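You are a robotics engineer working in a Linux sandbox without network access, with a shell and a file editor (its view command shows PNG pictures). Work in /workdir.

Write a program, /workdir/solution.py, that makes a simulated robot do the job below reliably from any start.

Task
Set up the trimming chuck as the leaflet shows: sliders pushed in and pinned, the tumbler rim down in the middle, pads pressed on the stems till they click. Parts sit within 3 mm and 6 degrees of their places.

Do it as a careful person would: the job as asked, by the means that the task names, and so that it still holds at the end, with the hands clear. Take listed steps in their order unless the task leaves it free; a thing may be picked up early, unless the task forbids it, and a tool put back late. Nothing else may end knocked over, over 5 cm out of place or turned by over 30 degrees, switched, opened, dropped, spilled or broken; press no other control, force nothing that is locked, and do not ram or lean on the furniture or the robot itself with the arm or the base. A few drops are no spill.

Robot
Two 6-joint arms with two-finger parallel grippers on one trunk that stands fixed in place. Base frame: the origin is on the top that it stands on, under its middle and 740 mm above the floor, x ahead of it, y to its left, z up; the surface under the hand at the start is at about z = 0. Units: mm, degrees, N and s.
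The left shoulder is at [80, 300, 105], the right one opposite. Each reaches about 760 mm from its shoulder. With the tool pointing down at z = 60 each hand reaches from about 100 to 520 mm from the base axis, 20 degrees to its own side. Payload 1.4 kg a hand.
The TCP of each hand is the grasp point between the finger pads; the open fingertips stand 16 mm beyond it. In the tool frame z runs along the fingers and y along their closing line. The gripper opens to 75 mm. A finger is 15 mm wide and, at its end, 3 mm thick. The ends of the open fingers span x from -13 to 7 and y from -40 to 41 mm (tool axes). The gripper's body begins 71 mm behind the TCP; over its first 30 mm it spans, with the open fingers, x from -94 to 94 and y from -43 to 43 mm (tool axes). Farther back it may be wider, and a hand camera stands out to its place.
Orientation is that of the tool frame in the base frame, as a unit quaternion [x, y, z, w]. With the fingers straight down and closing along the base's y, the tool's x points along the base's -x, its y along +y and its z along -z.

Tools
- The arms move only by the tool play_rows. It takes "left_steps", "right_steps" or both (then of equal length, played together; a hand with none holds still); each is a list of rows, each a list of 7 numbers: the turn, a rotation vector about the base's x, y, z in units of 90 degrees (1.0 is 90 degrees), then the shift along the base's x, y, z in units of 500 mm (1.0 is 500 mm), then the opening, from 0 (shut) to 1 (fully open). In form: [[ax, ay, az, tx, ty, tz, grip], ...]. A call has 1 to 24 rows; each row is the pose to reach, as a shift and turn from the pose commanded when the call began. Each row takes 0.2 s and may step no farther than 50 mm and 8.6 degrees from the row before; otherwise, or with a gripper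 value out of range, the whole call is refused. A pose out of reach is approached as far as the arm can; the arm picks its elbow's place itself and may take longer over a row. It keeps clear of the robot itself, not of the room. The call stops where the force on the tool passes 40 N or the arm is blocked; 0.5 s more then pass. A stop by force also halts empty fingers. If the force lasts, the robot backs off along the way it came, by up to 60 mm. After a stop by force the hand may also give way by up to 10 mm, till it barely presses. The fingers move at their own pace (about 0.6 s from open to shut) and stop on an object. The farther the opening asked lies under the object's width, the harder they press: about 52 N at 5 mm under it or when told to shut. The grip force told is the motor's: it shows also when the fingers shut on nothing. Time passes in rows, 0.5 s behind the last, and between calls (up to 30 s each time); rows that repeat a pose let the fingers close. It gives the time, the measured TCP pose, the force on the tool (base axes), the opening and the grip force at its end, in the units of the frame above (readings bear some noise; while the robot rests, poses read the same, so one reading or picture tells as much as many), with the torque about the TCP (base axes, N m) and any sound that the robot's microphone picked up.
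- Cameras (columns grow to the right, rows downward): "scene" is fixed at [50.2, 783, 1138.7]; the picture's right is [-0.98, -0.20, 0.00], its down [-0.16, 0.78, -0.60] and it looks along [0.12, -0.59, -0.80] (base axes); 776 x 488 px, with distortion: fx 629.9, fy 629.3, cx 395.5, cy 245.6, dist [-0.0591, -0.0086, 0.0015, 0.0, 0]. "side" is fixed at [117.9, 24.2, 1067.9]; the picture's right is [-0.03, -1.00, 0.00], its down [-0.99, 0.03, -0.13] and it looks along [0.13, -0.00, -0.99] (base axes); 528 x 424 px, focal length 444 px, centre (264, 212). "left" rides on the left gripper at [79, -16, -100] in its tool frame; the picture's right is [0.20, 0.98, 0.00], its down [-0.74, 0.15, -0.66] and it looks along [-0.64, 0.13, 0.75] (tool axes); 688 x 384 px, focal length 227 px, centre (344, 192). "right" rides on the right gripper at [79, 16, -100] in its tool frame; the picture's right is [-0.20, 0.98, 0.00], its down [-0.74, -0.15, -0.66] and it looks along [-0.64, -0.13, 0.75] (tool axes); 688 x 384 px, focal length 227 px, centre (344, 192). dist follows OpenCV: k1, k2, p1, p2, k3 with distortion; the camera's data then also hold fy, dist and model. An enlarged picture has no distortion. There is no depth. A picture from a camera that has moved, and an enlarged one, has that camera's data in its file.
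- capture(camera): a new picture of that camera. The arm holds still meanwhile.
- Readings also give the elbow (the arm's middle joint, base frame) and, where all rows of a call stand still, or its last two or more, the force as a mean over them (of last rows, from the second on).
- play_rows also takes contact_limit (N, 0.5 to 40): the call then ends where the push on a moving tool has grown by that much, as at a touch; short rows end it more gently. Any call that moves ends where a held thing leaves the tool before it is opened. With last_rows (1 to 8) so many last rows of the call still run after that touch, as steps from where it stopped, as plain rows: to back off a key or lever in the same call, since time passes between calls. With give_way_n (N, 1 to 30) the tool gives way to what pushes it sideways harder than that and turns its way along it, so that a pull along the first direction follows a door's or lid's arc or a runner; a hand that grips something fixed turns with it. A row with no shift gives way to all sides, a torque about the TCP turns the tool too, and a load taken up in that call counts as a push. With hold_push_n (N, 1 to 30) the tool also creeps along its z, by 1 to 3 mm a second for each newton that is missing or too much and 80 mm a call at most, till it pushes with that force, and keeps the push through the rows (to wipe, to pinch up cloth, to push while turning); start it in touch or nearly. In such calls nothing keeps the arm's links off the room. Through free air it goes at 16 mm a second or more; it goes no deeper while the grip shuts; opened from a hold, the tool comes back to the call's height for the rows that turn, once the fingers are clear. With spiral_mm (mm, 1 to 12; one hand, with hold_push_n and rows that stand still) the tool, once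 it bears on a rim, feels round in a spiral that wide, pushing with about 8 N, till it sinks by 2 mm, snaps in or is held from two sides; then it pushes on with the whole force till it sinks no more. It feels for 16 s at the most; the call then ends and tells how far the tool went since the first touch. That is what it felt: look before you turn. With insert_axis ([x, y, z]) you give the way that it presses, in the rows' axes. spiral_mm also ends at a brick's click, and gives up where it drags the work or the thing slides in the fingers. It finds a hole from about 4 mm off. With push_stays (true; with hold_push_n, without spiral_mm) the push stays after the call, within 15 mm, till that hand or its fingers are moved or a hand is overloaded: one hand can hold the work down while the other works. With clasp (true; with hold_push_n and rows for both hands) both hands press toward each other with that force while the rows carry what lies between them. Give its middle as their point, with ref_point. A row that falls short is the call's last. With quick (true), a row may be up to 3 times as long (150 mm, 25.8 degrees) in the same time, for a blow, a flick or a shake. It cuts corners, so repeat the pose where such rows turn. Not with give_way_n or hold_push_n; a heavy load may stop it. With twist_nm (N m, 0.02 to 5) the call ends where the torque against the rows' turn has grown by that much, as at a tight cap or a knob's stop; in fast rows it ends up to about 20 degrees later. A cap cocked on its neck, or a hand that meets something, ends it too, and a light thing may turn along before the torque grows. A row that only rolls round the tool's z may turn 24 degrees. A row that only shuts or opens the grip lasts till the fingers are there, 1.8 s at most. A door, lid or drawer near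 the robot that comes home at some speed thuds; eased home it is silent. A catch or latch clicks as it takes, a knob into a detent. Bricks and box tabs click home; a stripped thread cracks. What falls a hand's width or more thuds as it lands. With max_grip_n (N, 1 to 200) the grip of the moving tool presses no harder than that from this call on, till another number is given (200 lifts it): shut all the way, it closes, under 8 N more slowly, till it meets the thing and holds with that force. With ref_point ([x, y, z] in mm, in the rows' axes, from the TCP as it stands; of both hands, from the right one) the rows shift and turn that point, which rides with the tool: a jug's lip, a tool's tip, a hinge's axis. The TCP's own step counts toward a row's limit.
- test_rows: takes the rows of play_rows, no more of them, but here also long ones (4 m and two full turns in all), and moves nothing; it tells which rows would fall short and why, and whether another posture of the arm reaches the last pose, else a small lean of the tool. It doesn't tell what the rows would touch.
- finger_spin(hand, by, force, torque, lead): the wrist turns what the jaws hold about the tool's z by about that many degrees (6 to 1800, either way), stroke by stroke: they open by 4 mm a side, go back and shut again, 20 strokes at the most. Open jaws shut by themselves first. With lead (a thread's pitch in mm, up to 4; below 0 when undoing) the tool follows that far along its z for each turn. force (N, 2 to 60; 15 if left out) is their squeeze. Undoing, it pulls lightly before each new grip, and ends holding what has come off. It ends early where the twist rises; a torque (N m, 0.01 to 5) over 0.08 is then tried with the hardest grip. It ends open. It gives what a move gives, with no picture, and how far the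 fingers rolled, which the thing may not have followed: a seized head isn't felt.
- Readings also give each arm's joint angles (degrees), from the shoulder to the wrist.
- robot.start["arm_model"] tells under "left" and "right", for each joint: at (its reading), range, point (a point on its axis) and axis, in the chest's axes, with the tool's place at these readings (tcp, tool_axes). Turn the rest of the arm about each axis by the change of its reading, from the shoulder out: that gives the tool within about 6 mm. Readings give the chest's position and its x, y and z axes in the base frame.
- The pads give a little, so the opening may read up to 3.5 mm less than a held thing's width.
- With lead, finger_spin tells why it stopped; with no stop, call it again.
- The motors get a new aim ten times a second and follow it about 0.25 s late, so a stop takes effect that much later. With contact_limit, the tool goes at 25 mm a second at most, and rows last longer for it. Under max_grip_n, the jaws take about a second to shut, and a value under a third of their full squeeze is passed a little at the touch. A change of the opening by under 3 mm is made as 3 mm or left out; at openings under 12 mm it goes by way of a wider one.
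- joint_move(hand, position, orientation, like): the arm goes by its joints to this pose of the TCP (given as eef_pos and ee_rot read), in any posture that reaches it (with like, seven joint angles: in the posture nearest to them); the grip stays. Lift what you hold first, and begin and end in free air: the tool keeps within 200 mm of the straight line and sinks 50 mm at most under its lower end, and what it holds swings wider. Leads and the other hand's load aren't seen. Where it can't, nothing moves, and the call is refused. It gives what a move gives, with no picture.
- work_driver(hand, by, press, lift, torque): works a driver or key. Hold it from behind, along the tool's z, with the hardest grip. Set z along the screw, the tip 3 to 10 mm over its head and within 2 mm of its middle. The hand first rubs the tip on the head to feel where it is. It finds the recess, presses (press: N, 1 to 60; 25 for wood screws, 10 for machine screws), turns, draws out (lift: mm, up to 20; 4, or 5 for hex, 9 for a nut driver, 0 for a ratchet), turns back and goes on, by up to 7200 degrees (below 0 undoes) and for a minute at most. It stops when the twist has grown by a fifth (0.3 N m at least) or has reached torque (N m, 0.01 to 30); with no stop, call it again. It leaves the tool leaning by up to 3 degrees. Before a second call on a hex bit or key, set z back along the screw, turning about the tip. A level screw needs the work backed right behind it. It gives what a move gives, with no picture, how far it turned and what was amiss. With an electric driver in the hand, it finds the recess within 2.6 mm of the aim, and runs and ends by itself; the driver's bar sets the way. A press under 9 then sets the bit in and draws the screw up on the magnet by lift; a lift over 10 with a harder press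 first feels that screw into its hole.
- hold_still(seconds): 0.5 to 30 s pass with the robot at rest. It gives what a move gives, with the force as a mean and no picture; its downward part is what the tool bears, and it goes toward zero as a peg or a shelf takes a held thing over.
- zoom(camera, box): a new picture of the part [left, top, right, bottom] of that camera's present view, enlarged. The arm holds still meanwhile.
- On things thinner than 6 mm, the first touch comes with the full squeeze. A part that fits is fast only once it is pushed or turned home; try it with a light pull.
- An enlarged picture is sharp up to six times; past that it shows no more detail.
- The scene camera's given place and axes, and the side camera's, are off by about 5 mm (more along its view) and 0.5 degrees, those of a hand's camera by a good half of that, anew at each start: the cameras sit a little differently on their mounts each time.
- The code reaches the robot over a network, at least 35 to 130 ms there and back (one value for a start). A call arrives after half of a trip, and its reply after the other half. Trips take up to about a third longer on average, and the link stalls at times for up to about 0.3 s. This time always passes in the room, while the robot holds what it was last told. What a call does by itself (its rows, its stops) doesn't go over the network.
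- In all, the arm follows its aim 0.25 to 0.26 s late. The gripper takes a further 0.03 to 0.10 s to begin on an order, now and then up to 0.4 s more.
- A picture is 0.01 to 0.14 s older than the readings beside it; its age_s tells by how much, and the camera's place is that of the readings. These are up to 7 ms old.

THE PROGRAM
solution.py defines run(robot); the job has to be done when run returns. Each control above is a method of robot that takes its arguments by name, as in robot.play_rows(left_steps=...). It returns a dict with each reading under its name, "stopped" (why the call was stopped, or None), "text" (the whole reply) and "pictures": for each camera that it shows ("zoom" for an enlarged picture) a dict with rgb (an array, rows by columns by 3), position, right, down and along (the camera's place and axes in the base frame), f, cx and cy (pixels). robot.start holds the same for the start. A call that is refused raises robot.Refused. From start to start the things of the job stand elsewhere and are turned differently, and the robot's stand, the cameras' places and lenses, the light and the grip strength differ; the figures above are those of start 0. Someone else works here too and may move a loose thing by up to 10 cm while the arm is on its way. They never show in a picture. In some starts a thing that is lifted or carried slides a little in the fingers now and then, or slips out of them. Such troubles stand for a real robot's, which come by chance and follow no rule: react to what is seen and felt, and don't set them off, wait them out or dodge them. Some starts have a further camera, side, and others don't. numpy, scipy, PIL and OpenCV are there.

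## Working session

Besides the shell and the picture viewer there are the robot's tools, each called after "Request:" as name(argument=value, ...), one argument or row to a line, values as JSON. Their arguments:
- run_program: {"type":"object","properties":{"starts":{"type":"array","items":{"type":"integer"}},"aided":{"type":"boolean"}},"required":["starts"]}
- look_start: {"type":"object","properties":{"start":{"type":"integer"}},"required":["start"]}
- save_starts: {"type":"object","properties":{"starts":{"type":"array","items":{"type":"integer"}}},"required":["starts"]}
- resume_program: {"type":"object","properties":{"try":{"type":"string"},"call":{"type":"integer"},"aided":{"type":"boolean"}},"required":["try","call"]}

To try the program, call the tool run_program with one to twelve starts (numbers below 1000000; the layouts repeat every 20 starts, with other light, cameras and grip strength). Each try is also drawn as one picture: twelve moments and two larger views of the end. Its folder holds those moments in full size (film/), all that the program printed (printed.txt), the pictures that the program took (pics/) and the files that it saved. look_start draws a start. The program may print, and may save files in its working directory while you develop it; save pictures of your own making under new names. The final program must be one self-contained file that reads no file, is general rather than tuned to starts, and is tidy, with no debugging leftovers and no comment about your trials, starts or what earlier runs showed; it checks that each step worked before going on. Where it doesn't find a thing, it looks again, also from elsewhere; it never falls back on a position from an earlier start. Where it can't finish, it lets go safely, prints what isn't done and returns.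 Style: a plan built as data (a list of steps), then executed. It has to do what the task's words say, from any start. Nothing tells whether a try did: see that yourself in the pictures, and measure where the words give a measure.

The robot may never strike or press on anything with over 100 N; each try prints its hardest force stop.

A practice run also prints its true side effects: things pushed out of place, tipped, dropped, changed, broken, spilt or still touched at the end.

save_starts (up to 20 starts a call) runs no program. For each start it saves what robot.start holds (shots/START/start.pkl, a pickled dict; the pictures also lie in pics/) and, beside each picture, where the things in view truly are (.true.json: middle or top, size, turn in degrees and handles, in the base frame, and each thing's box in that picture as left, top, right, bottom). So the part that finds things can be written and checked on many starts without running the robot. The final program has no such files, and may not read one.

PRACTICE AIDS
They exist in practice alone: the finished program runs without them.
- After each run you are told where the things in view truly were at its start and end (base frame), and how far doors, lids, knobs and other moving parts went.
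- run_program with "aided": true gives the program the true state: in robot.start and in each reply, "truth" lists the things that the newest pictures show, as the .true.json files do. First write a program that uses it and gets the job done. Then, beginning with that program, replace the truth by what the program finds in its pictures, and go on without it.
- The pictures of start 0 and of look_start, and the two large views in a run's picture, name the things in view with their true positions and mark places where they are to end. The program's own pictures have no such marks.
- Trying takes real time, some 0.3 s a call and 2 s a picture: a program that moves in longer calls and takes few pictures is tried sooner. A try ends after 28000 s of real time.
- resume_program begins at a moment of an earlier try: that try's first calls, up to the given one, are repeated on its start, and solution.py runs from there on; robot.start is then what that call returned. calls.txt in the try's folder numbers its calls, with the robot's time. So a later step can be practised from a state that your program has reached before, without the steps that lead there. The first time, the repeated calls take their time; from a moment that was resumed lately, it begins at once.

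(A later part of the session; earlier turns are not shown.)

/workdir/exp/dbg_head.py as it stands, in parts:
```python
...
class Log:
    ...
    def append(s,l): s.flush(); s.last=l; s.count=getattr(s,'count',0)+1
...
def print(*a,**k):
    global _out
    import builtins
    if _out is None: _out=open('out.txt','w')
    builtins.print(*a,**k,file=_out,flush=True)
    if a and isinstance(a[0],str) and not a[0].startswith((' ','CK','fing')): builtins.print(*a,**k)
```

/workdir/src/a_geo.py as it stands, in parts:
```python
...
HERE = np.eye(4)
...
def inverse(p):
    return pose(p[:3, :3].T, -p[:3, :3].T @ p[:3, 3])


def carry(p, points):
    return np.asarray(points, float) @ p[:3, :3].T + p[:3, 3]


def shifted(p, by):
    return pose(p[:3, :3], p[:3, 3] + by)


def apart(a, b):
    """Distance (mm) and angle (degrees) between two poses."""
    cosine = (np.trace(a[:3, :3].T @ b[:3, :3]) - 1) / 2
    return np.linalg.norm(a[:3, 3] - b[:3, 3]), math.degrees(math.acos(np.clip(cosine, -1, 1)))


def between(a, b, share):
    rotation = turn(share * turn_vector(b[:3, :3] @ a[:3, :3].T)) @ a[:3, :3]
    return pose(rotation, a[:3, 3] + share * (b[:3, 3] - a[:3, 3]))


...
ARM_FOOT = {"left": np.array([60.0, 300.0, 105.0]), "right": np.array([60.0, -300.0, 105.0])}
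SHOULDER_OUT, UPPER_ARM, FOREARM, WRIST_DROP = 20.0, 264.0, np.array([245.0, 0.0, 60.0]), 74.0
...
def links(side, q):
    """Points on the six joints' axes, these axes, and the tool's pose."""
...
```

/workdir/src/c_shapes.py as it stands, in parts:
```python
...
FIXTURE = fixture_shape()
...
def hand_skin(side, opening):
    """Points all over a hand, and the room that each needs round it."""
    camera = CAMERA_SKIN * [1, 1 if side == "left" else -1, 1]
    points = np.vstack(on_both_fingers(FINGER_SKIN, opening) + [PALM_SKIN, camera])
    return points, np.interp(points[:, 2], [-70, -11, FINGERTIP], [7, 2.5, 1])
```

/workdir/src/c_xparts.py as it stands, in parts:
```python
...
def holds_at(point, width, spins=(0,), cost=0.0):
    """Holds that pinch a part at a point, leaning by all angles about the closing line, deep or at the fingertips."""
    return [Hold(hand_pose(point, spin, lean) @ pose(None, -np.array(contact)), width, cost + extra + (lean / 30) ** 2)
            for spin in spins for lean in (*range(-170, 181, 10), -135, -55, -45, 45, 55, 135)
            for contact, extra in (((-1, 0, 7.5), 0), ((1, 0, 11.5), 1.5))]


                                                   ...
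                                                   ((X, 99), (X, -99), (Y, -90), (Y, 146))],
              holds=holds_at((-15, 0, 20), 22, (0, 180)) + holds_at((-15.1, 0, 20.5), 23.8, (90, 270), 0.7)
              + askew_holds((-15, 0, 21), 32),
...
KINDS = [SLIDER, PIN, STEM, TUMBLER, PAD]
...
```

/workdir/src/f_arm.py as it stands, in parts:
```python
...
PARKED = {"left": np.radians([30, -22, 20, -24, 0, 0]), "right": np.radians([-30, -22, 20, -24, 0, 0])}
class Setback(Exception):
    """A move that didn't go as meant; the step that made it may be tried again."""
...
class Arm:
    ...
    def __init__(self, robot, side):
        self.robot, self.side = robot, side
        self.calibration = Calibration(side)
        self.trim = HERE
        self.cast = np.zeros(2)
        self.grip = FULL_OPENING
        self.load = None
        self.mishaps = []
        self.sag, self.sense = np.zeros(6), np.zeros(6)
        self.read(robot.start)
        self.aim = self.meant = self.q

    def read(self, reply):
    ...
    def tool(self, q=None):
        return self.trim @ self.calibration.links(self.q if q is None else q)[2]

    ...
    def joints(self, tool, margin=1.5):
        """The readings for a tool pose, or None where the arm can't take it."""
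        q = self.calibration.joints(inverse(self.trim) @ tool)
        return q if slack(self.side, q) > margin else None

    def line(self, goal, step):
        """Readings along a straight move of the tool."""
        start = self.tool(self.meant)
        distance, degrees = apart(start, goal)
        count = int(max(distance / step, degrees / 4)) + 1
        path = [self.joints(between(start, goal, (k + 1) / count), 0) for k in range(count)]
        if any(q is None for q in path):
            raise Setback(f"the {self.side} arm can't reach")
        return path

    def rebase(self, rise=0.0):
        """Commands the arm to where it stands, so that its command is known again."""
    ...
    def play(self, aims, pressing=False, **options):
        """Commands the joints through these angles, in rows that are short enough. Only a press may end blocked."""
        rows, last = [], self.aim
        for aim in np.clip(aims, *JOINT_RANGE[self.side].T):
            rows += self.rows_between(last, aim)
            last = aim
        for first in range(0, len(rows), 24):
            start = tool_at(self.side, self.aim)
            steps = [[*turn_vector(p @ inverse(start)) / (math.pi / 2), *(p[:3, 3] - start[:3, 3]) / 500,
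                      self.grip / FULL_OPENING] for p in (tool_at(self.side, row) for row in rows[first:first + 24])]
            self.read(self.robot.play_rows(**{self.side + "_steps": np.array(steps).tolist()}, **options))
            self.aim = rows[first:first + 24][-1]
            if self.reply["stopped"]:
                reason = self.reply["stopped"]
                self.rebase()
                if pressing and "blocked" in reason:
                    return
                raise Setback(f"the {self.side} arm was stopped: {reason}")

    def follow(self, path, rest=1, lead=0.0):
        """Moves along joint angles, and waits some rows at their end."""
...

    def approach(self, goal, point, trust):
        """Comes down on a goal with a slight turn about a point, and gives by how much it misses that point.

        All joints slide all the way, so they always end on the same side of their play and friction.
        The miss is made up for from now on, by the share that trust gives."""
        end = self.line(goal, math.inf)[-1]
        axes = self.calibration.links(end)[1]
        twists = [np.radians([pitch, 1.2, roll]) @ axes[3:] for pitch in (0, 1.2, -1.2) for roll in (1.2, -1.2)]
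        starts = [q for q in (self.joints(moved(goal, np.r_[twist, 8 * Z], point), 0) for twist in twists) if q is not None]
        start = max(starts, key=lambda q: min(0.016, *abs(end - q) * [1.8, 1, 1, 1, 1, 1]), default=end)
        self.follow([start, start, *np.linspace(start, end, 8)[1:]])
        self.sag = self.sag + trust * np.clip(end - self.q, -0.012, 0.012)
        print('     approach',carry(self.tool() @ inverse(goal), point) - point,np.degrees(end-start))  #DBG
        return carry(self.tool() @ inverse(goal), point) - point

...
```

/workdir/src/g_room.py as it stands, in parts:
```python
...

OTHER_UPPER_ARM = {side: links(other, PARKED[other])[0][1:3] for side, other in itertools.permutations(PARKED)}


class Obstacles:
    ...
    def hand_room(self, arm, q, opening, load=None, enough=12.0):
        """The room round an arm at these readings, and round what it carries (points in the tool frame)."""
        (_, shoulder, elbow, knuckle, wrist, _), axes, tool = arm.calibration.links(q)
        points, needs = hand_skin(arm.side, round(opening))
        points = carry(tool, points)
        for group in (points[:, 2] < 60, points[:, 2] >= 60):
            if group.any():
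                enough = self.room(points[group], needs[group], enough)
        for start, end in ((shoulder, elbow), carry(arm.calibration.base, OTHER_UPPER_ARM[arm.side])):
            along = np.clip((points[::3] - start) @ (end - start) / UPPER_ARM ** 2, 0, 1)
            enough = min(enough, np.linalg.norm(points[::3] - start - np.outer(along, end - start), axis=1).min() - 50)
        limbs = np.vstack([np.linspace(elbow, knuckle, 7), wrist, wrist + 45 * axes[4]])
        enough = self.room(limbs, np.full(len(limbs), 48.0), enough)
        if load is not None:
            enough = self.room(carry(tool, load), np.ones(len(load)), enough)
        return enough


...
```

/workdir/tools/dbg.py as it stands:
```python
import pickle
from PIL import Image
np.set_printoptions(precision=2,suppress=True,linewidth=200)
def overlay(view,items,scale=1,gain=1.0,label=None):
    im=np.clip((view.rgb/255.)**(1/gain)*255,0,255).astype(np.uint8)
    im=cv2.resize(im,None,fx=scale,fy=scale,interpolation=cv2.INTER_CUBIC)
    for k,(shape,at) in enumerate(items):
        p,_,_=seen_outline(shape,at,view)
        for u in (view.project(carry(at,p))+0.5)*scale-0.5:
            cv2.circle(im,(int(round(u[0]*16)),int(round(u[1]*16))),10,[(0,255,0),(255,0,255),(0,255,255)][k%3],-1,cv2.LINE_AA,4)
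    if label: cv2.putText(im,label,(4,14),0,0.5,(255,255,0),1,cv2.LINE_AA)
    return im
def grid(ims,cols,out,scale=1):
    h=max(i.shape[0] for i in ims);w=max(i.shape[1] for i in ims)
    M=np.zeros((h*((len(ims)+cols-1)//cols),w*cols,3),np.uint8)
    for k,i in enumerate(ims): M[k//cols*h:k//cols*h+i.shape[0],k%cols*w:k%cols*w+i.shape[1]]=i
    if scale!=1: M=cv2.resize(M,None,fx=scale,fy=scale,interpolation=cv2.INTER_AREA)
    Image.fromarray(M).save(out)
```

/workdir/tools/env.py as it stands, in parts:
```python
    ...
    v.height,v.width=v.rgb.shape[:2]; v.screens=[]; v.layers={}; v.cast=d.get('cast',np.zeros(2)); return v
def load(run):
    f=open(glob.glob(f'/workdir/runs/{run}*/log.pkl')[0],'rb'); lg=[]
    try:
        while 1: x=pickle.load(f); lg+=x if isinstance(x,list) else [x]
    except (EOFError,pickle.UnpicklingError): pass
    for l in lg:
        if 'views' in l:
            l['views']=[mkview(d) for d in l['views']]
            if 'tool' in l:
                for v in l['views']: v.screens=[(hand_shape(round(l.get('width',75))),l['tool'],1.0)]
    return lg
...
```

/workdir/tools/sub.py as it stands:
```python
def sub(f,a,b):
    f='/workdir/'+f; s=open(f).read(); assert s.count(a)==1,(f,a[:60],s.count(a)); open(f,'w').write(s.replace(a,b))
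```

```bash
cd /workdir; python3 - <<'E'
import pickle,collections,re,glob
for f in sorted(glob.glob('runs/02[0-2]*/calls.pkl')):
    for c in pickle.load(open(f,'rb')):
        if len(c)<4: continue
        n,name,k,r=c
        for line in r.get('text','').split('\n'):
            if 'out of reach' in line or 'leant' in line:
                print(f[5:16],n,re.sub(r'hand out of reach, approached as far as the arm can','',line)[:150])
E
grep -n -B14 -A3 "didn't go home" runs/022_start31/out.txt | head -70 | cut -c1-150
```

```text
022_start31 428 right : row 3 (row 3: the arm would meet the robot's body; short by 11.0 mm and 0.0 degrees)
022_start31 429 right : row 1 (row 1: the arm would meet the robot's body; short by 10.0 mm and 1.0 degrees)
022_start31 446 right : row 4 (row 4: the arm would meet the robot's body; short by 6.0 mm and 0.0 degrees)
022_start31 463 right : row 6 (row 6: the arm would meet the robot's body; short by 5.0 mm and 0.0 degrees)
022_start31 491 right : row 11 (row 11: joint 4 at its end (1 is at the shoulder); short by 5.0 mm and 0.0 degrees)
022_start31 542 right : row 11 (row 11: joint 4 at its end (1 is at the shoulder); short by 4.0 mm and 0.0 degrees)
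022_start31 565 right : row 7 (row 7: the arm would meet the robot's body; short by 3.0 mm and 0.0 degrees)
022_start31 595 right : row 1 (row 1: joint 4 at its end (1 is at the shoulder); short by 21.0 mm and 2.0 degrees)
022_start31 596 right : row 1 (row 1: joint 4 at its end (1 is at the shoulder); short by 11.0 mm and 5.0 degrees)
022_start31 597 right : row 7 (row 7: joint 6 at its end (1 is at the shoulder); short by 7.0 mm and 4.0 degrees)
022_start31 598 right : row 1 (row 1: joint 6 at its end (1 is at the shoulder); short by 7.0 mm and 6.0 degrees)
022_start31 599 right : row 11 (row 11: joint 4 at its end (1 is at the shoulder); short by 5.0 mm and 2.0 degrees)
022_start31 600 right : row 11 (row 11: joint 6 at its end (1 is at the shoulder); short by 7.0 mm and 4.0 degrees)
022_start31 601 right : row 1 (row 1: joint 6 at its end (1 is at the shoulder); short by 5.0 mm and 6.0 degrees)
022_start31 602 the right forearm leant on something, up to 4 N
022_start31 603 right : row 7 (row 7: joint 6 at its end (1 is at the shoulder); short by 13.0 mm and 8.0 degrees)
022_start31 604 right : row 1 (row 1: joint 6 at its end (1 is at the shoulder); short by 7.0 mm and 6.0 degrees)
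022_start31 605 right : row 13 (row 13: joint 4 at its end (1 is at the shoulder); short by 9.0 mm and 3.0 degrees)
022_start45 536 left : row 12 (row 12: the arm would meet the robot's body; short by 6.0 mm and 1.0 degrees)
022_start45 537 left : row 1 (row 1: the arm would meet the robot's body; short by 7.0 mm and 2.0 degrees)
022_start45 538 left : row 1 (row 1: the arm would meet the robot's body; short by 9.0 mm and 2.0 degrees)
022_start45 539 left : row 1 (row 1: the arm would meet the robot's body; short by 8.0 mm and 1.0 degrees)
50-     slid [-0.99  0.95 -0.34]
51-     press 5.0 N short -0.7 [-1.17  0.27 -0.72] [-0.2, 0.8, 3.9] None
52-     press 8.0 N short 16.0 [-8.06 13.88 -0.18] [-6.1, 9.2, 0.4] None
53-   regard 0.81 370 [-0.13  0.07  0.39] [-0.   -0.28 -0.07] trim [0.91 1.65 0.28]
54-   held at [19.36 -0.04 -0.31]
55-     press 8.0 N short 6.3 [-2.83  5.6  -0.14] [-0.8, 3.0, 1.8] None
56-   regard 0.82 373 [ 0.04 -0.03 -0.  ] [ 0.06  1.18 -0.01] trim [-0.57 -0.25  0.17]
57-   held at [ 7.86 -0.02 -0.26]
58-     press 10.0 N short 1.3 [-0.46  1.27 -0.03] [-2.8, 5.5, 2.2] None
59-   regard 0.84 375 [-0.03  0.01  0.1 ] [0.04 0.29 0.05] trim [-0.19 -0.17  0.03]
60-   held at [ 3.71  0.01 -0.31]
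61-     press 12.0 N short -1.7 [ 0.93 -1.43 -0.28] [-9.6, 9.7, 0.5] None
62-   regard 0.81 355 [ 0.01 -0.01 -0.02] [ 0.02  0.57 -0.03] trim [0.07 0.24 0.11]
63-   held at [ 1.45  0.02 -0.22]
64:Trouble with 'push slider 2 in': the slider didn't go home
65-     press 8.0 N short -3.3 [ 0.94 -3.24 -0.07] [-4.3, 6.3, 0.7] None
66-   regard 0.75 315 [-0.06 -0.03  0.58] [ 0.05  7.06 -0.1 ] trim [-0.29 -0.42 -0.25]
67-   held at [ 0.83 -0.06  0.1 ]
--
82-     slid [-0.29  0.31 -0.21]
83-     press 5.0 N short -1.7 [-0.77  0.11 -1.73] [-3.4, 2.1, 1.0] None
84-     press 8.0 N short 17.0 [16.96 -2.49  0.55] [4.5, 1.7, 1.0] None
85-   regard 0.75 143 [-0.6   0.21  1.12] [0.13 0.84 0.06] trim [1.57 1.41 0.59]
86-   held at [23.22  0.41 -0.85]
87-     press 8.0 N short 18.8 [18.78 -0.84 -0.42] [5.9, -0.6, 1.1] None
88-   regard 0.72 135 [-0.2   0.11  0.26] [-0.01 -0.02  0.04] trim [0.2  0.21 0.1 ]
89-   held at [23.56  0.38 -0.42]
90-     press 10.0 N short 18.6 [18.64 -1.02 -0.51] [6.6, 0.4, -0.2] None
91-   regard 0.74 138 [-0.04  0.03  0.03] [-0.04 -0.01 -0.03] trim [ 0.18 -0.12 -0.37]
92-   held at [23.67  0.23 -0.06]
93-     press 12.0 N short 18.4 [18.39 -1.7  -0.9 ] [9.8, 0.1, 1.5] None
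94-   regard 0.73 123 [-0.01 -0.    0.02] [ 0.    0.01 -0.02] trim [0.19 0.04 0.2 ]
95-   held at [23.87 -0.18 -0.15]
96:Trouble with 'push slider 3 in': the slider didn't go home
97-   regard 0.75 170 [ 0.82 -0.33 -1.36] [-0.03 -0.8   0.03] trim [-0.52 -0.35  0.49]
98- put slider 0 [59.   0.  35.8] tilt 0
99-     approach [-0.86  1.52 -1.51] [ 0.43 -1.7   4.68 -4.26 -1.24 -1.64]
--
103-     slid [0.73 0.05 0.79]
104-     press 5.0 N short -1.4 [-0.33 -1.4  -1.37] [1.7, -0.4, 4.9] None
105-     press 8.0 N short 16.4 [16.39 -1.59  0.55] [7.3, -0.3, 1.9] None
106-   regard 0.64 121 [-0.07  0.01  0.06] [-0.06  0.02 -0.13] trim [1.83 1.78 0.75]
107-   held at [22.5  -0.26  0.7 ]
108-     press 8.0 N short 18.3 [18.27 -0.53 -0.12] [6.8, 0.2, 2.2] None
109-   regard 0.64 120 [-0.05  0.04  0.05] [ 0.   -0.03 -0.02] trim [ 0.19 -0.2  -0.42]
110-   held at [22.76 -0.29  0.76]
111-     press 10.0 N short 17.8 [17.76 -1.01 -0.48] [7.8, 0.5, 1.5] None
112-   regard 0.71 137 [ 0.18 -0.08 -0.28] [-0.19 -0.03 -0.14] trim [0.27 0.19 0.46]
113-   held at [22.51 -0.26  1.84]
114-     press 12.0 N short 17.5 [17.52 -1.61 -0.48] [9.6, 0.3, 0.3] None
115-   regard 0.70 136 [ 0.26 -0.04 -0.33] [-0.15 -1.21 -0.04] trim [0.24 0.03 0.05]
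116-   held at [22.53 -0.23  2.69]
117:Trouble with 'push slider 3 in': the slider didn't go home
118-   cannot bring 1 1 4.4592237448778835
119-   regard 0.73 170 [0.04 0.03 0.72] [-0.05  0.61  0.1 ] trim [ 1.15 -0.23 -0.78]
120- put slider None [-95. 150.  12.] tilt 0
```

```bash
cd /workdir; sed -n 68,100p runs/022_start31/out.txt | cut -c1-130; cat tools/cv.py; grep -n "CK" runs/022_start31/out.txt | head -8
```

```text
   study slider [-29.73  51.63  49.03] tilt 0 merit 0.85 first 0.85 seat 1 True [ 0.55 -0.09 -0.77] 0.7
CK 126 126 t=204 cpu=31
 take slider [  5.48 175.18  25.49] left to 0 cost 4.0 lean 10
   study slider [  5.85 174.99  25.1 ] tilt 0 merit 0.87 first 0.87 
   id tumbler new [ 30. 577.  25.] tilt 93 merit 0.16 views 1
   study slider [  6.37 174.98  24.74] tilt 0 merit 0.84 first 0.84 
     approach [-0.6  -0.46 -1.57] [ 0.54  0.6   1.27 -1.91 -1.29 -1.73]
   closed 21.2 51.4 [-0.81  0.   -1.44]
   regard 0.80 183 [ 0.35  0.02 -0.74] [0.29 0.26 0.05] trim [0.09 1.18 1.09]
 put slider 0 [59.   0.  35.8] tilt 0
     approach [-1.02  0.79 -1.2 ] [ 0.43 -1.76  4.8  -4.31 -1.24 -1.64]
   regard 0.78 177 [ 0.4  -0.06 -0.98] [-0.06  0.62  0.04] trim [-1.14 -1.29 -1.16]
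     approach [ 1.37  0.34 -0.45] [ 0.43 -1.65  4.6  -4.23 -1.24 -1.64]
     approach [ 0.58 -0.03 -0.95] [ 0.43 -1.65  4.6  -4.23 -1.24 -1.64]
     slid [-0.29  0.31 -0.21]
     press 5.0 N short -1.7 [-0.77  0.11 -1.73] [-3.4, 2.1, 1.0] None
     press 8.0 N short 17.0 [16.96 -2.49  0.55] [4.5, 1.7, 1.0] None
   regard 0.75 143 [-0.6   0.21  1.12] [0.13 0.84 0.06] trim [1.57 1.41 0.59]
   held at [23.22  0.41 -0.85]
     press 8.0 N short 18.8 [18.78 -0.84 -0.42] [5.9, -0.6, 1.1] None
   regard 0.72 135 [-0.2   0.11  0.26] [-0.01 -0.02  0.04] trim [0.2  0.21 0.1 ]
   held at [23.56  0.38 -0.42]
     press 10.0 N short 18.6 [18.64 -1.02 -0.51] [6.6, 0.4, -0.2] None
   regard 0.74 138 [-0.04  0.03  0.03] [-0.04 -0.01 -0.03] trim [ 0.18 -0.12 -0.37]
   held at [23.67  0.23 -0.06]
     press 12.0 N short 18.4 [18.39 -1.7  -0.9 ] [9.8, 0.1, 1.5] None
   regard 0.73 123 [-0.01 -0.    0.02] [ 0.    0.01 -0.02] trim [0.19 0.04 0.2 ]
   held at [23.87 -0.18 -0.15]
Trouble with 'push slider 3 in': the slider didn't go home
   regard 0.75 170 [ 0.82 -0.33 -1.36] [-0.03 -0.8   0.03] trim [-0.52 -0.35  0.49]
 put slider 0 [59.   0.  35.8] tilt 0
     approach [-0.86  1.52 -1.51] [ 0.43 -1.7   4.68 -4.26 -1.24 -1.64]
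   regard 0.76 172 [ 0.19 -0.02 -0.28] [-0.18  0.04 -0.11] trim [ 0.16 -0.27 -0.7 ]
# cv.py RUN first last [scale] : close views with fitted outlines (by look index); w = wide
exec(open('tools/env.py').read())
lg=[l for l in load(sys.argv[1]) if 'views' in l]; K={k.name:k for k in KINDS}
idx=eval('np.r_[%s]'%sys.argv[2]); wide='w' in sys.argv[3:]; plain='p' in sys.argv[3:]; ims=[]
for i in idx:
    if i>=len(lg): break
    l=lg[i]; v=l['views'][0 if wide else -1]
    items=[(K[n].shape,at) for n,at in l.get('fitted',[])]+([(K[n].shape,at) for n,at,*_ in l['parts']] if wide else [])
    if 'f' in sys.argv[3:]: items.append((FIXTURE,HERE))
    im=overlay(v,[] if plain else items,label='%d #%d %s reg %.2f'%(i,l['n'],l['side'][0],l['fit']['support']),gain=1.3)
    ims.append(cv2.resize(im,(688,384),interpolation=cv2.INTER_AREA))
print(len(lg),v.rgb.shape); grid(ims,3 if len(ims)>4 else 2,'v/a.png',.8 if len(ims)>4 else 1)
15:CK 34 34 t=56 cpu=17
33:CK 65 65 t=104 cpu=24
69:CK 126 126 t=204 cpu=31
123:CK 223 223 t=391 cpu=217
139:CK 253 253 t=467 cpu=276
157:CK 280 280 t=508 cpu=281
178:CK 311 311 t=552 cpu=285
194:CK 337 337 t=616 cpu=350
```

```bash
cd /workdir; python3 tools/cv.py 022_start31 "129,130,131,132,133,136" f
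```

```text
Traceback (most recent call last):
  File "/workdir/tools/cv.py", line 12, in <module>
    print(len(lg),v.rgb.shape); grid(ims,3 if len(ims)>4 else 2,'v/a.png',.8 if len(ims)>4 else 1)
                  ^
NameError: name 'v' is not defined
```

View /workdir/v/a.png

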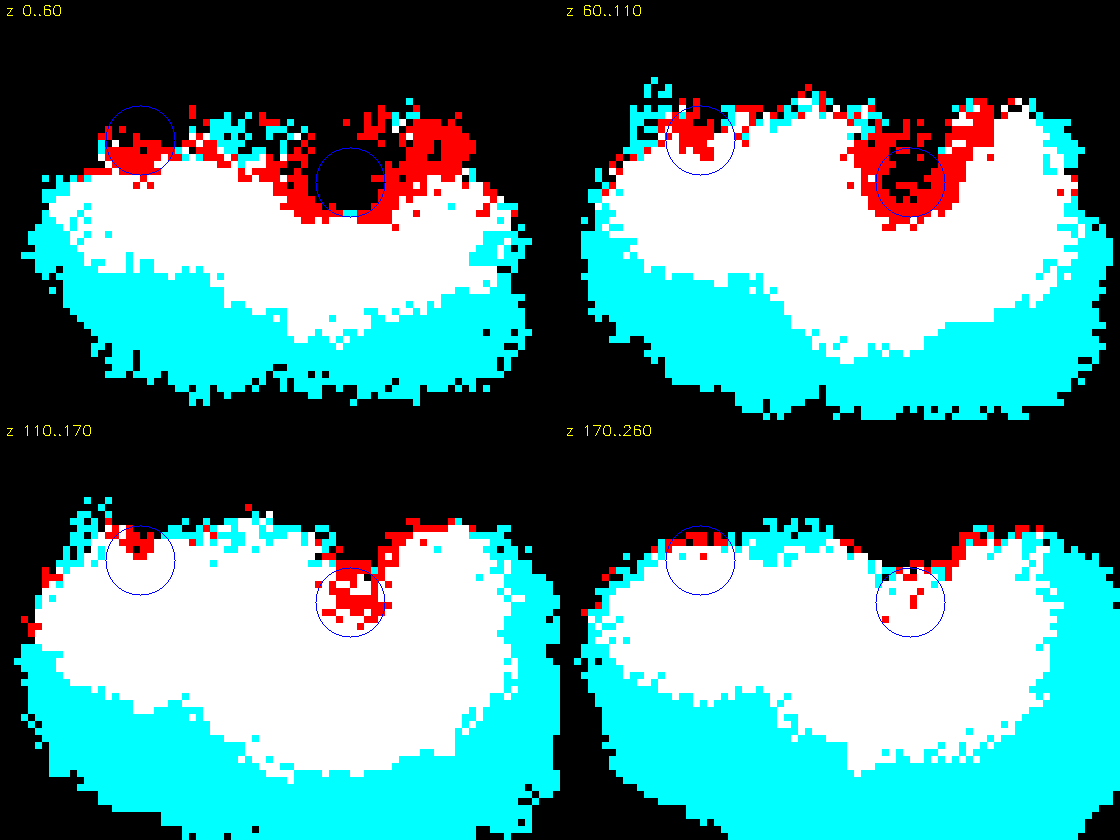

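```bash
cd /workdir; cat > tools/cv.py <<'E'
# cv.py RUN "first:last"(call numbers) [w|p|f] [step] : close views with fitted outlines; w = wide
exec(open('tools/env.py').read())
a,b=map(int,sys.argv[2].split(':')[:2]); st=int((sys.argv[2].split(':')+['1'])[2])
lg=[l for l in load(sys.argv[1],a,b) if 'views' in l][::st][:9]; K={k.name:k for k in KINDS}
wide='w' in sys.argv[3:]; plain='p' in sys.argv[3:]; ims=[]
for i,l in enumerate(lg):
    v=l['views'][0 if wide else -1]
    items=[(K[n].shape,at) for n,at in l.get('fitted',[])]+([(K[n].shape,at) for n,at,*_ in l['parts']] if wide else [])
    if 'f' in sys.argv[3:]: items.append((FIXTURE,HERE))
    im=overlay(v,[] if plain else items,label='#%d %s reg %.2f'%(l['n'],l['side'][0],l['fit']['support']),gain=1.3)
    ims.append(cv2.resize(im,(688,384),interpolation=cv2.INTER_AREA))
print([l['n'] for l in lg]); grid(ims,3 if len(ims)>4 else 2,'v/a.png',.7 if len(ims)>4 else 1)
E
python3 - <<'E'
exec(open('/workdir/tools/sub.py').read())
sub('/workdir/tools/env.py',"def load(run):","def load(run,a=0,b=1e9):")
sub('/workdir/tools/env.py',"    for l in lg:\n        if 'views' in l:","    lg=[l for l in lg if a<=l.get('n',a)<=b]\n    for l in lg:\n        if 'views' in l:")
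E
python3 tools/cv.py 022_start31 143:162 p
```

```text
Traceback (most recent call last):
  File "<stdin>", line 2, in <module>
  File "<string>", line 2, in sub
FileNotFoundError: [Errno 2] No such file or directory: '/workdir//workdir/tools/env.py'
Traceback (most recent call last):
  File "/workdir/tools/cv.py", line 4, in <module>
    lg=[l for l in load(sys.argv[1],a,b) if 'views' in l][::st][:9]; K={k.name:k for k in KINDS}
                   ~~~~^^^^^^^^^^^^^^^^^
TypeError: load() takes 1 positional argument but 3 were given
```

View /workdir/v/a.png

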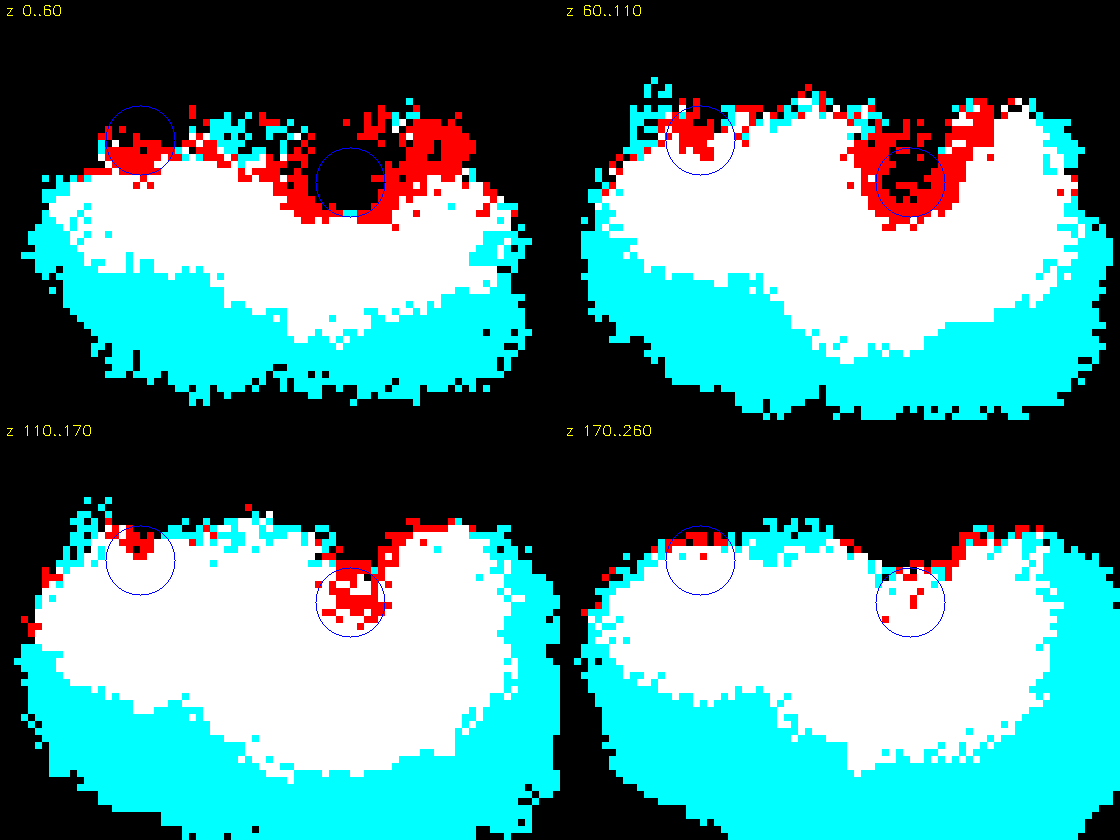

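```bash
cd /workdir; cat tools/sub.py; python3 - <<'E'
exec(open('/workdir/tools/sub.py').read())
sub('tools/env.py',"def load(run):","def load(run,a=0,b=1e9):")
sub('tools/env.py',"    for l in lg:\n        if 'views' in l:","    lg=[l for l in lg if a<=l.get('n',a)<=b]\n    for l in lg:\n        if 'views' in l:")
E
rm v/a.png; python3 tools/cv.py 022_start31 143:162 p
```

```text
def sub(f,a,b):
    f='/workdir/'+f; s=open(f).read(); assert s.count(a)==1,(f,a[:60],s.count(a)); open(f,'w').write(s.replace(a,b))
[152, 158]
```

```bash
cd /workdir; python3 tools/cv.py 022_start31 150:172
```

```text
[152, 158, 164, 170]
```

View /workdir/v/a.png

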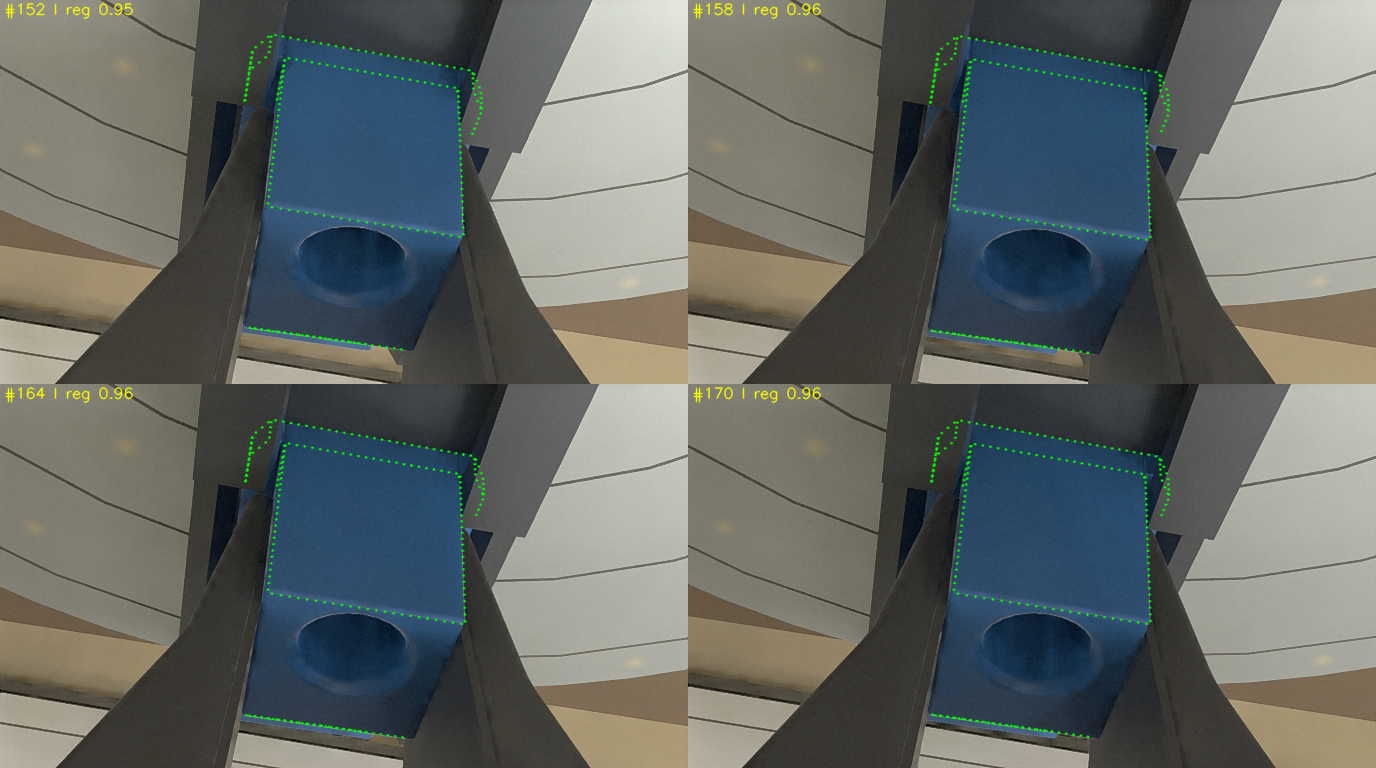

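```bash
cd /workdir
python3 - <<'E'
exec(open('/workdir/tools/sub.py').read())
sub('src/g_room.py','''OTHER_UPPER_ARM = {side: links(other, PARKED[other])[0][1:3] for side, other in itertools.permutations(PARKED)}

''','''def body_rods(side):
    """The robot's pole, feet and other upper arm as rods, each with the distance at which its controls halt a hand."""
    rods = [((0, 0, 0), (0, 0, 60), 50), ((0, 0, 110), (-90, 0, 500), 28)]
    for name, foot in ARM_FOOT.items():
        rods += [(foot * [1, 1, 0], foot, 63), (foot - (0, 70, 110), foot - (0, -70, 110), 59)]
        rods += [(*links(name, PARKED[name])[0][1:3], 56)] * (name != side)
    return rods


BODY_RODS = {side: body_rods(side) for side in ARM_FOOT}


def body_room(side, q, opening):
    """How much nearer to the robot itself a hand at these readings may come."""
    (_, shoulder, elbow, *_), _, tool = links(side, q)
    points = hand_skin(side, round(opening))[0][::5]
    berth = np.select([points[:, 0] > 20, points[:, 2] < -69], [-14, 10], 0)
    starts, ends, radii = map(np.array, zip((shoulder, elbow, 56), *BODY_RODS[side]))
    spans, offsets = ends - starts, carry(tool, points)[:, None] - starts
    along = np.clip((offsets * spans).sum(2) / (spans ** 2).sum(1), 0, 1)
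    return (np.linalg.norm(offsets - along[..., None] * spans, axis=2) - radii - berth[:, None]).min()

''')
sub('src/g_room.py','''        (_, shoulder, elbow, knuckle, wrist, _), axes, tool = arm.calibration.links(q)
''','''        (_, _, elbow, knuckle, wrist, _), axes, tool = arm.calibration.links(q)
''')
sub('src/g_room.py','''        for start, end in ((shoulder, elbow), carry(arm.calibration.base, OTHER_UPPER_ARM[arm.side])):
            along = np.clip((points[::3] - start) @ (end - start) / UPPER_ARM ** 2, 0, 1)
            enough = min(enough, np.linalg.norm(points[::3] - start - np.outer(along, end - start), axis=1).min() - 50)
''','''        if carry(inverse(arm.calibration.base), tool[:3, 3])[0] < 320:
            enough = min(enough, body_room(arm.side, q, opening) - arm.caution)
''')
sub('src/f_arm.py','''        self.mishaps = []
''','''        self.mishaps, self.caution = [], 0.0
''')
sub('src/f_arm.py','''            if self.reply["stopped"]:
                reason = self.reply["stopped"]
                self.rebase()
                if pressing and "blocked" in reason:
                    return
''','''            reason = self.reply["stopped"] or ("out of reach" if "out of reach" in self.reply["text"] else None)
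            if reason:
                self.caution += 4 * ("meet the robot" in self.reply["text"])
                self.rebase()
                if pressing and ("blocked" in reason or reason == "out of reach"):
                    return
''')
sub('src/f_arm.py','''    def line(self, goal, step):
        """Readings along a straight move of the tool."""
        start = self.tool(self.meant)
        distance, degrees = apart(start, goal)
        count = int(max(distance / step, degrees / 4)) + 1
        path = [self.joints(between(start, goal, (k + 1) / count), 0) for k in range(count)]
        if any(q is None for q in path):
            raise Setback(f"the {self.side} arm can't reach")
        return path
''','''    def line(self, goal, step, whole=True):
        """Readings along a straight move of the tool: the whole of it, or as much as the arm reaches."""
        start = self.tool(self.meant)
        distance, degrees = apart(start, goal)
        count = int(max(distance / step, degrees / 4)) + 1
        path = (self.joints(between(start, goal, (k + 1) / count), 0) for k in range(count))
        path = list(itertools.takewhile(lambda q: q is not None, path))
        if whole and len(path) < count:
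            raise Setback(f"the {self.side} arm can't reach")
        return path
''')
sub('src/f_arm.py','''    def approach(self''','''    def back_off(self, shift, step=7, rest=1):
        self.follow(self.line(shifted(self.tool(), shift), step, whole=False), rest)

    def approach(self''')
sub('src/c_xparts.py','holds=holds_at((-15, 0, 20), 22, (0, 180)) + holds_at((-15.1, 0, 20.5), 23.8, (90, 270), 0.7)','holds=holds_at((-15, 0, 22.5), 22, (0, 180)) + holds_at((-15.1, 0, 22), 23.8, (90, 270), 0.7)')
E
cat tools/pl.py; grep -n -B12 -A12 "slipped" runs/022_start36/out.txt | cut -c1-140
```

```text
exec(open('tools/col.py').read().split("if __name__")[0])
class FakeRobot: n=0
def part_pose(kind,c,t,lean_dir=None):
    R=about(Z,t["yaw"])
    if t['tilt']:
        if abs(t['tilt'])>60: R=about(Z,t['yaw'])@about(Y,t['tilt'])
        else:
            d=unit([c[0]*(abs(c[0])>125),c[1]*(abs(c[1])>290),0]) if abs(c[0])>125 or abs(c[1])>290 else X
            R=about(np.cross(Z,d),t['tilt'])@R
    return pose(R,c-R@kind.shape.middle)
def mkcell(s):
    r=FakeRobot(); r.start=pickle.load(open(f'shots/{s}/start.pkl','rb')); cell=Fitter(r); cell.wary=False
    T=truth(s); pc=np.array([t for n,c,t in T if n=='plate'][0]['centre'])*[1,1,0]
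    for a in cell.arms: a.calibration.restart(pose(None,-pc)); a.calibration.sightings=[1]; a.q=PARKED[a.side]
    n,c,t=([x for x in T if x[0]=='leaflet']+[(0,np.array([270,0,0]),dict(yaw=-90))])[0]; R=about(Z,t['yaw']+90); cell.leaflet=pose(R,c*[1,1,0]-R@[96,0,0])
    cell.parts=[Part(k,part_pose(k,c,t),.9,[]) for k in KINDS for n,c,t in T if n==k.name]
    cell.search=cell.revisit=lambda *a:0
    return cell
def playout(cell,kinds=None):
    out=[]
    for k in kinds or KINDS:
        for i in range(10):
            if not cell.free_seats(k): break
            try: g=cell.next_grasp(k)
            except Setback as e:
                out.append('FAIL(%s)'%e); cell.parts=[p for p in cell.parts if p.kind is not k]+[Part(k,a,.9,[]) for a in k.seats]
                for j,p in enumerate(cell.of_kind(k)): p.seat=j
                break
            p=g.part; j=g.goal.seat
            out.append('%s%s%s:%.0f/%.0f'%(p.kind.name[:2],j if j is not None else '[%.0f,%.0f T%.0f]'%(*g.goal.at[:2,3],angle(g.goal.at[:3,2],Z)),g.arm.side[0].upper(),g.cost,angle(g.hold.tool[:3,2],-Z)*np.sign(g.hold.tool[2,0])*-1))
            p.at=g.goal.settled; p.seat=j
    return ' '.join(out)
if __name__=='__main__':
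  print([(k.name,len(k.holds)) for k in KINDS])
  for s in [int(a) for a in sys.argv[1:]]:
    cell=mkcell(s); t0=time.time(); o=playout(cell)
    print(s,'%.0fs'%(time.time()-t0),o,flush=True)
255-   study tumbler [-223.22 -201.92   23.59] tilt 93 merit 0.82 first 0.90 
256-     approach [-4.22  2.93  8.27] [ 0.7   1.77  1.05 -2.57 -0.88 -1.9 ]
257-     approach [-2.52  2.99  8.29] [ 0.7   1.77  1.05 -2.57 -0.88 -1.9 ]
258-     approach [-2.91  2.48 11.5 ] [ 0.7   1.77  1.05 -2.57 -0.88 -1.9 ]
259-     approach [-1.94  2.14 13.04] [ 0.7   1.77  1.05 -2.57 -0.88 -1.9 ]
260-     approach [-1.15  2.34 14.21] [ 0.7   1.77  1.05 -2.57 -0.88 -1.9 ]
261-   closed 43.7 15.8 [-7.76  0.   12.18]
262-   regard 0.92 217 [-1.73  0.01 -1.46] [ 0.25  0.51 -0.36] trim [-1.64 -0.85 -3.33]
263- put tumbler 0 [ 0.  0. 28.] tilt 0
264-     approach [-4.1   3.35 17.59] [ 0.51 -0.63  3.4  -4.   -1.61 -1.51]
265-   regard 0.83 186 [-1.21  0.07  0.12] [ 0.1   9.11 -0.02] trim [ 0.69 -0.8   0.36]
266-Trouble with 'set the tumbler rim down in the middle': the right arm was stopped: stopped in row 7 (right hand): the held thing left the
267:The tumbler has slipped out of the right hand.
268-   id pin new [ 90. 216.  21.] tilt 71 merit 0.03 views 1
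269-  search [ 5.  0. 24.] right 337 ['tumbler']
270-   id tumbler new [16. 28. 58.] tilt 93 merit 0.66 views 1
271-   id tumbler known [13. 22. 59.] tilt 93 merit 0.72 views 2
272-   study tumbler [12.96 22.02 59.23] tilt 93 merit 0.72 first 0.63 
273- take tumbler [12.96 22.02 59.23] left to 0 cost 9.0 lean 40
274-   id tumbler known [ 8. 14. 63.] tilt 92 merit 0.82 views 3
275-   study tumbler [ 8.36 13.55 62.8 ] tilt 92 merit 0.82 first 0.55 
276-CK 459 459 t=927 cpu=370
```

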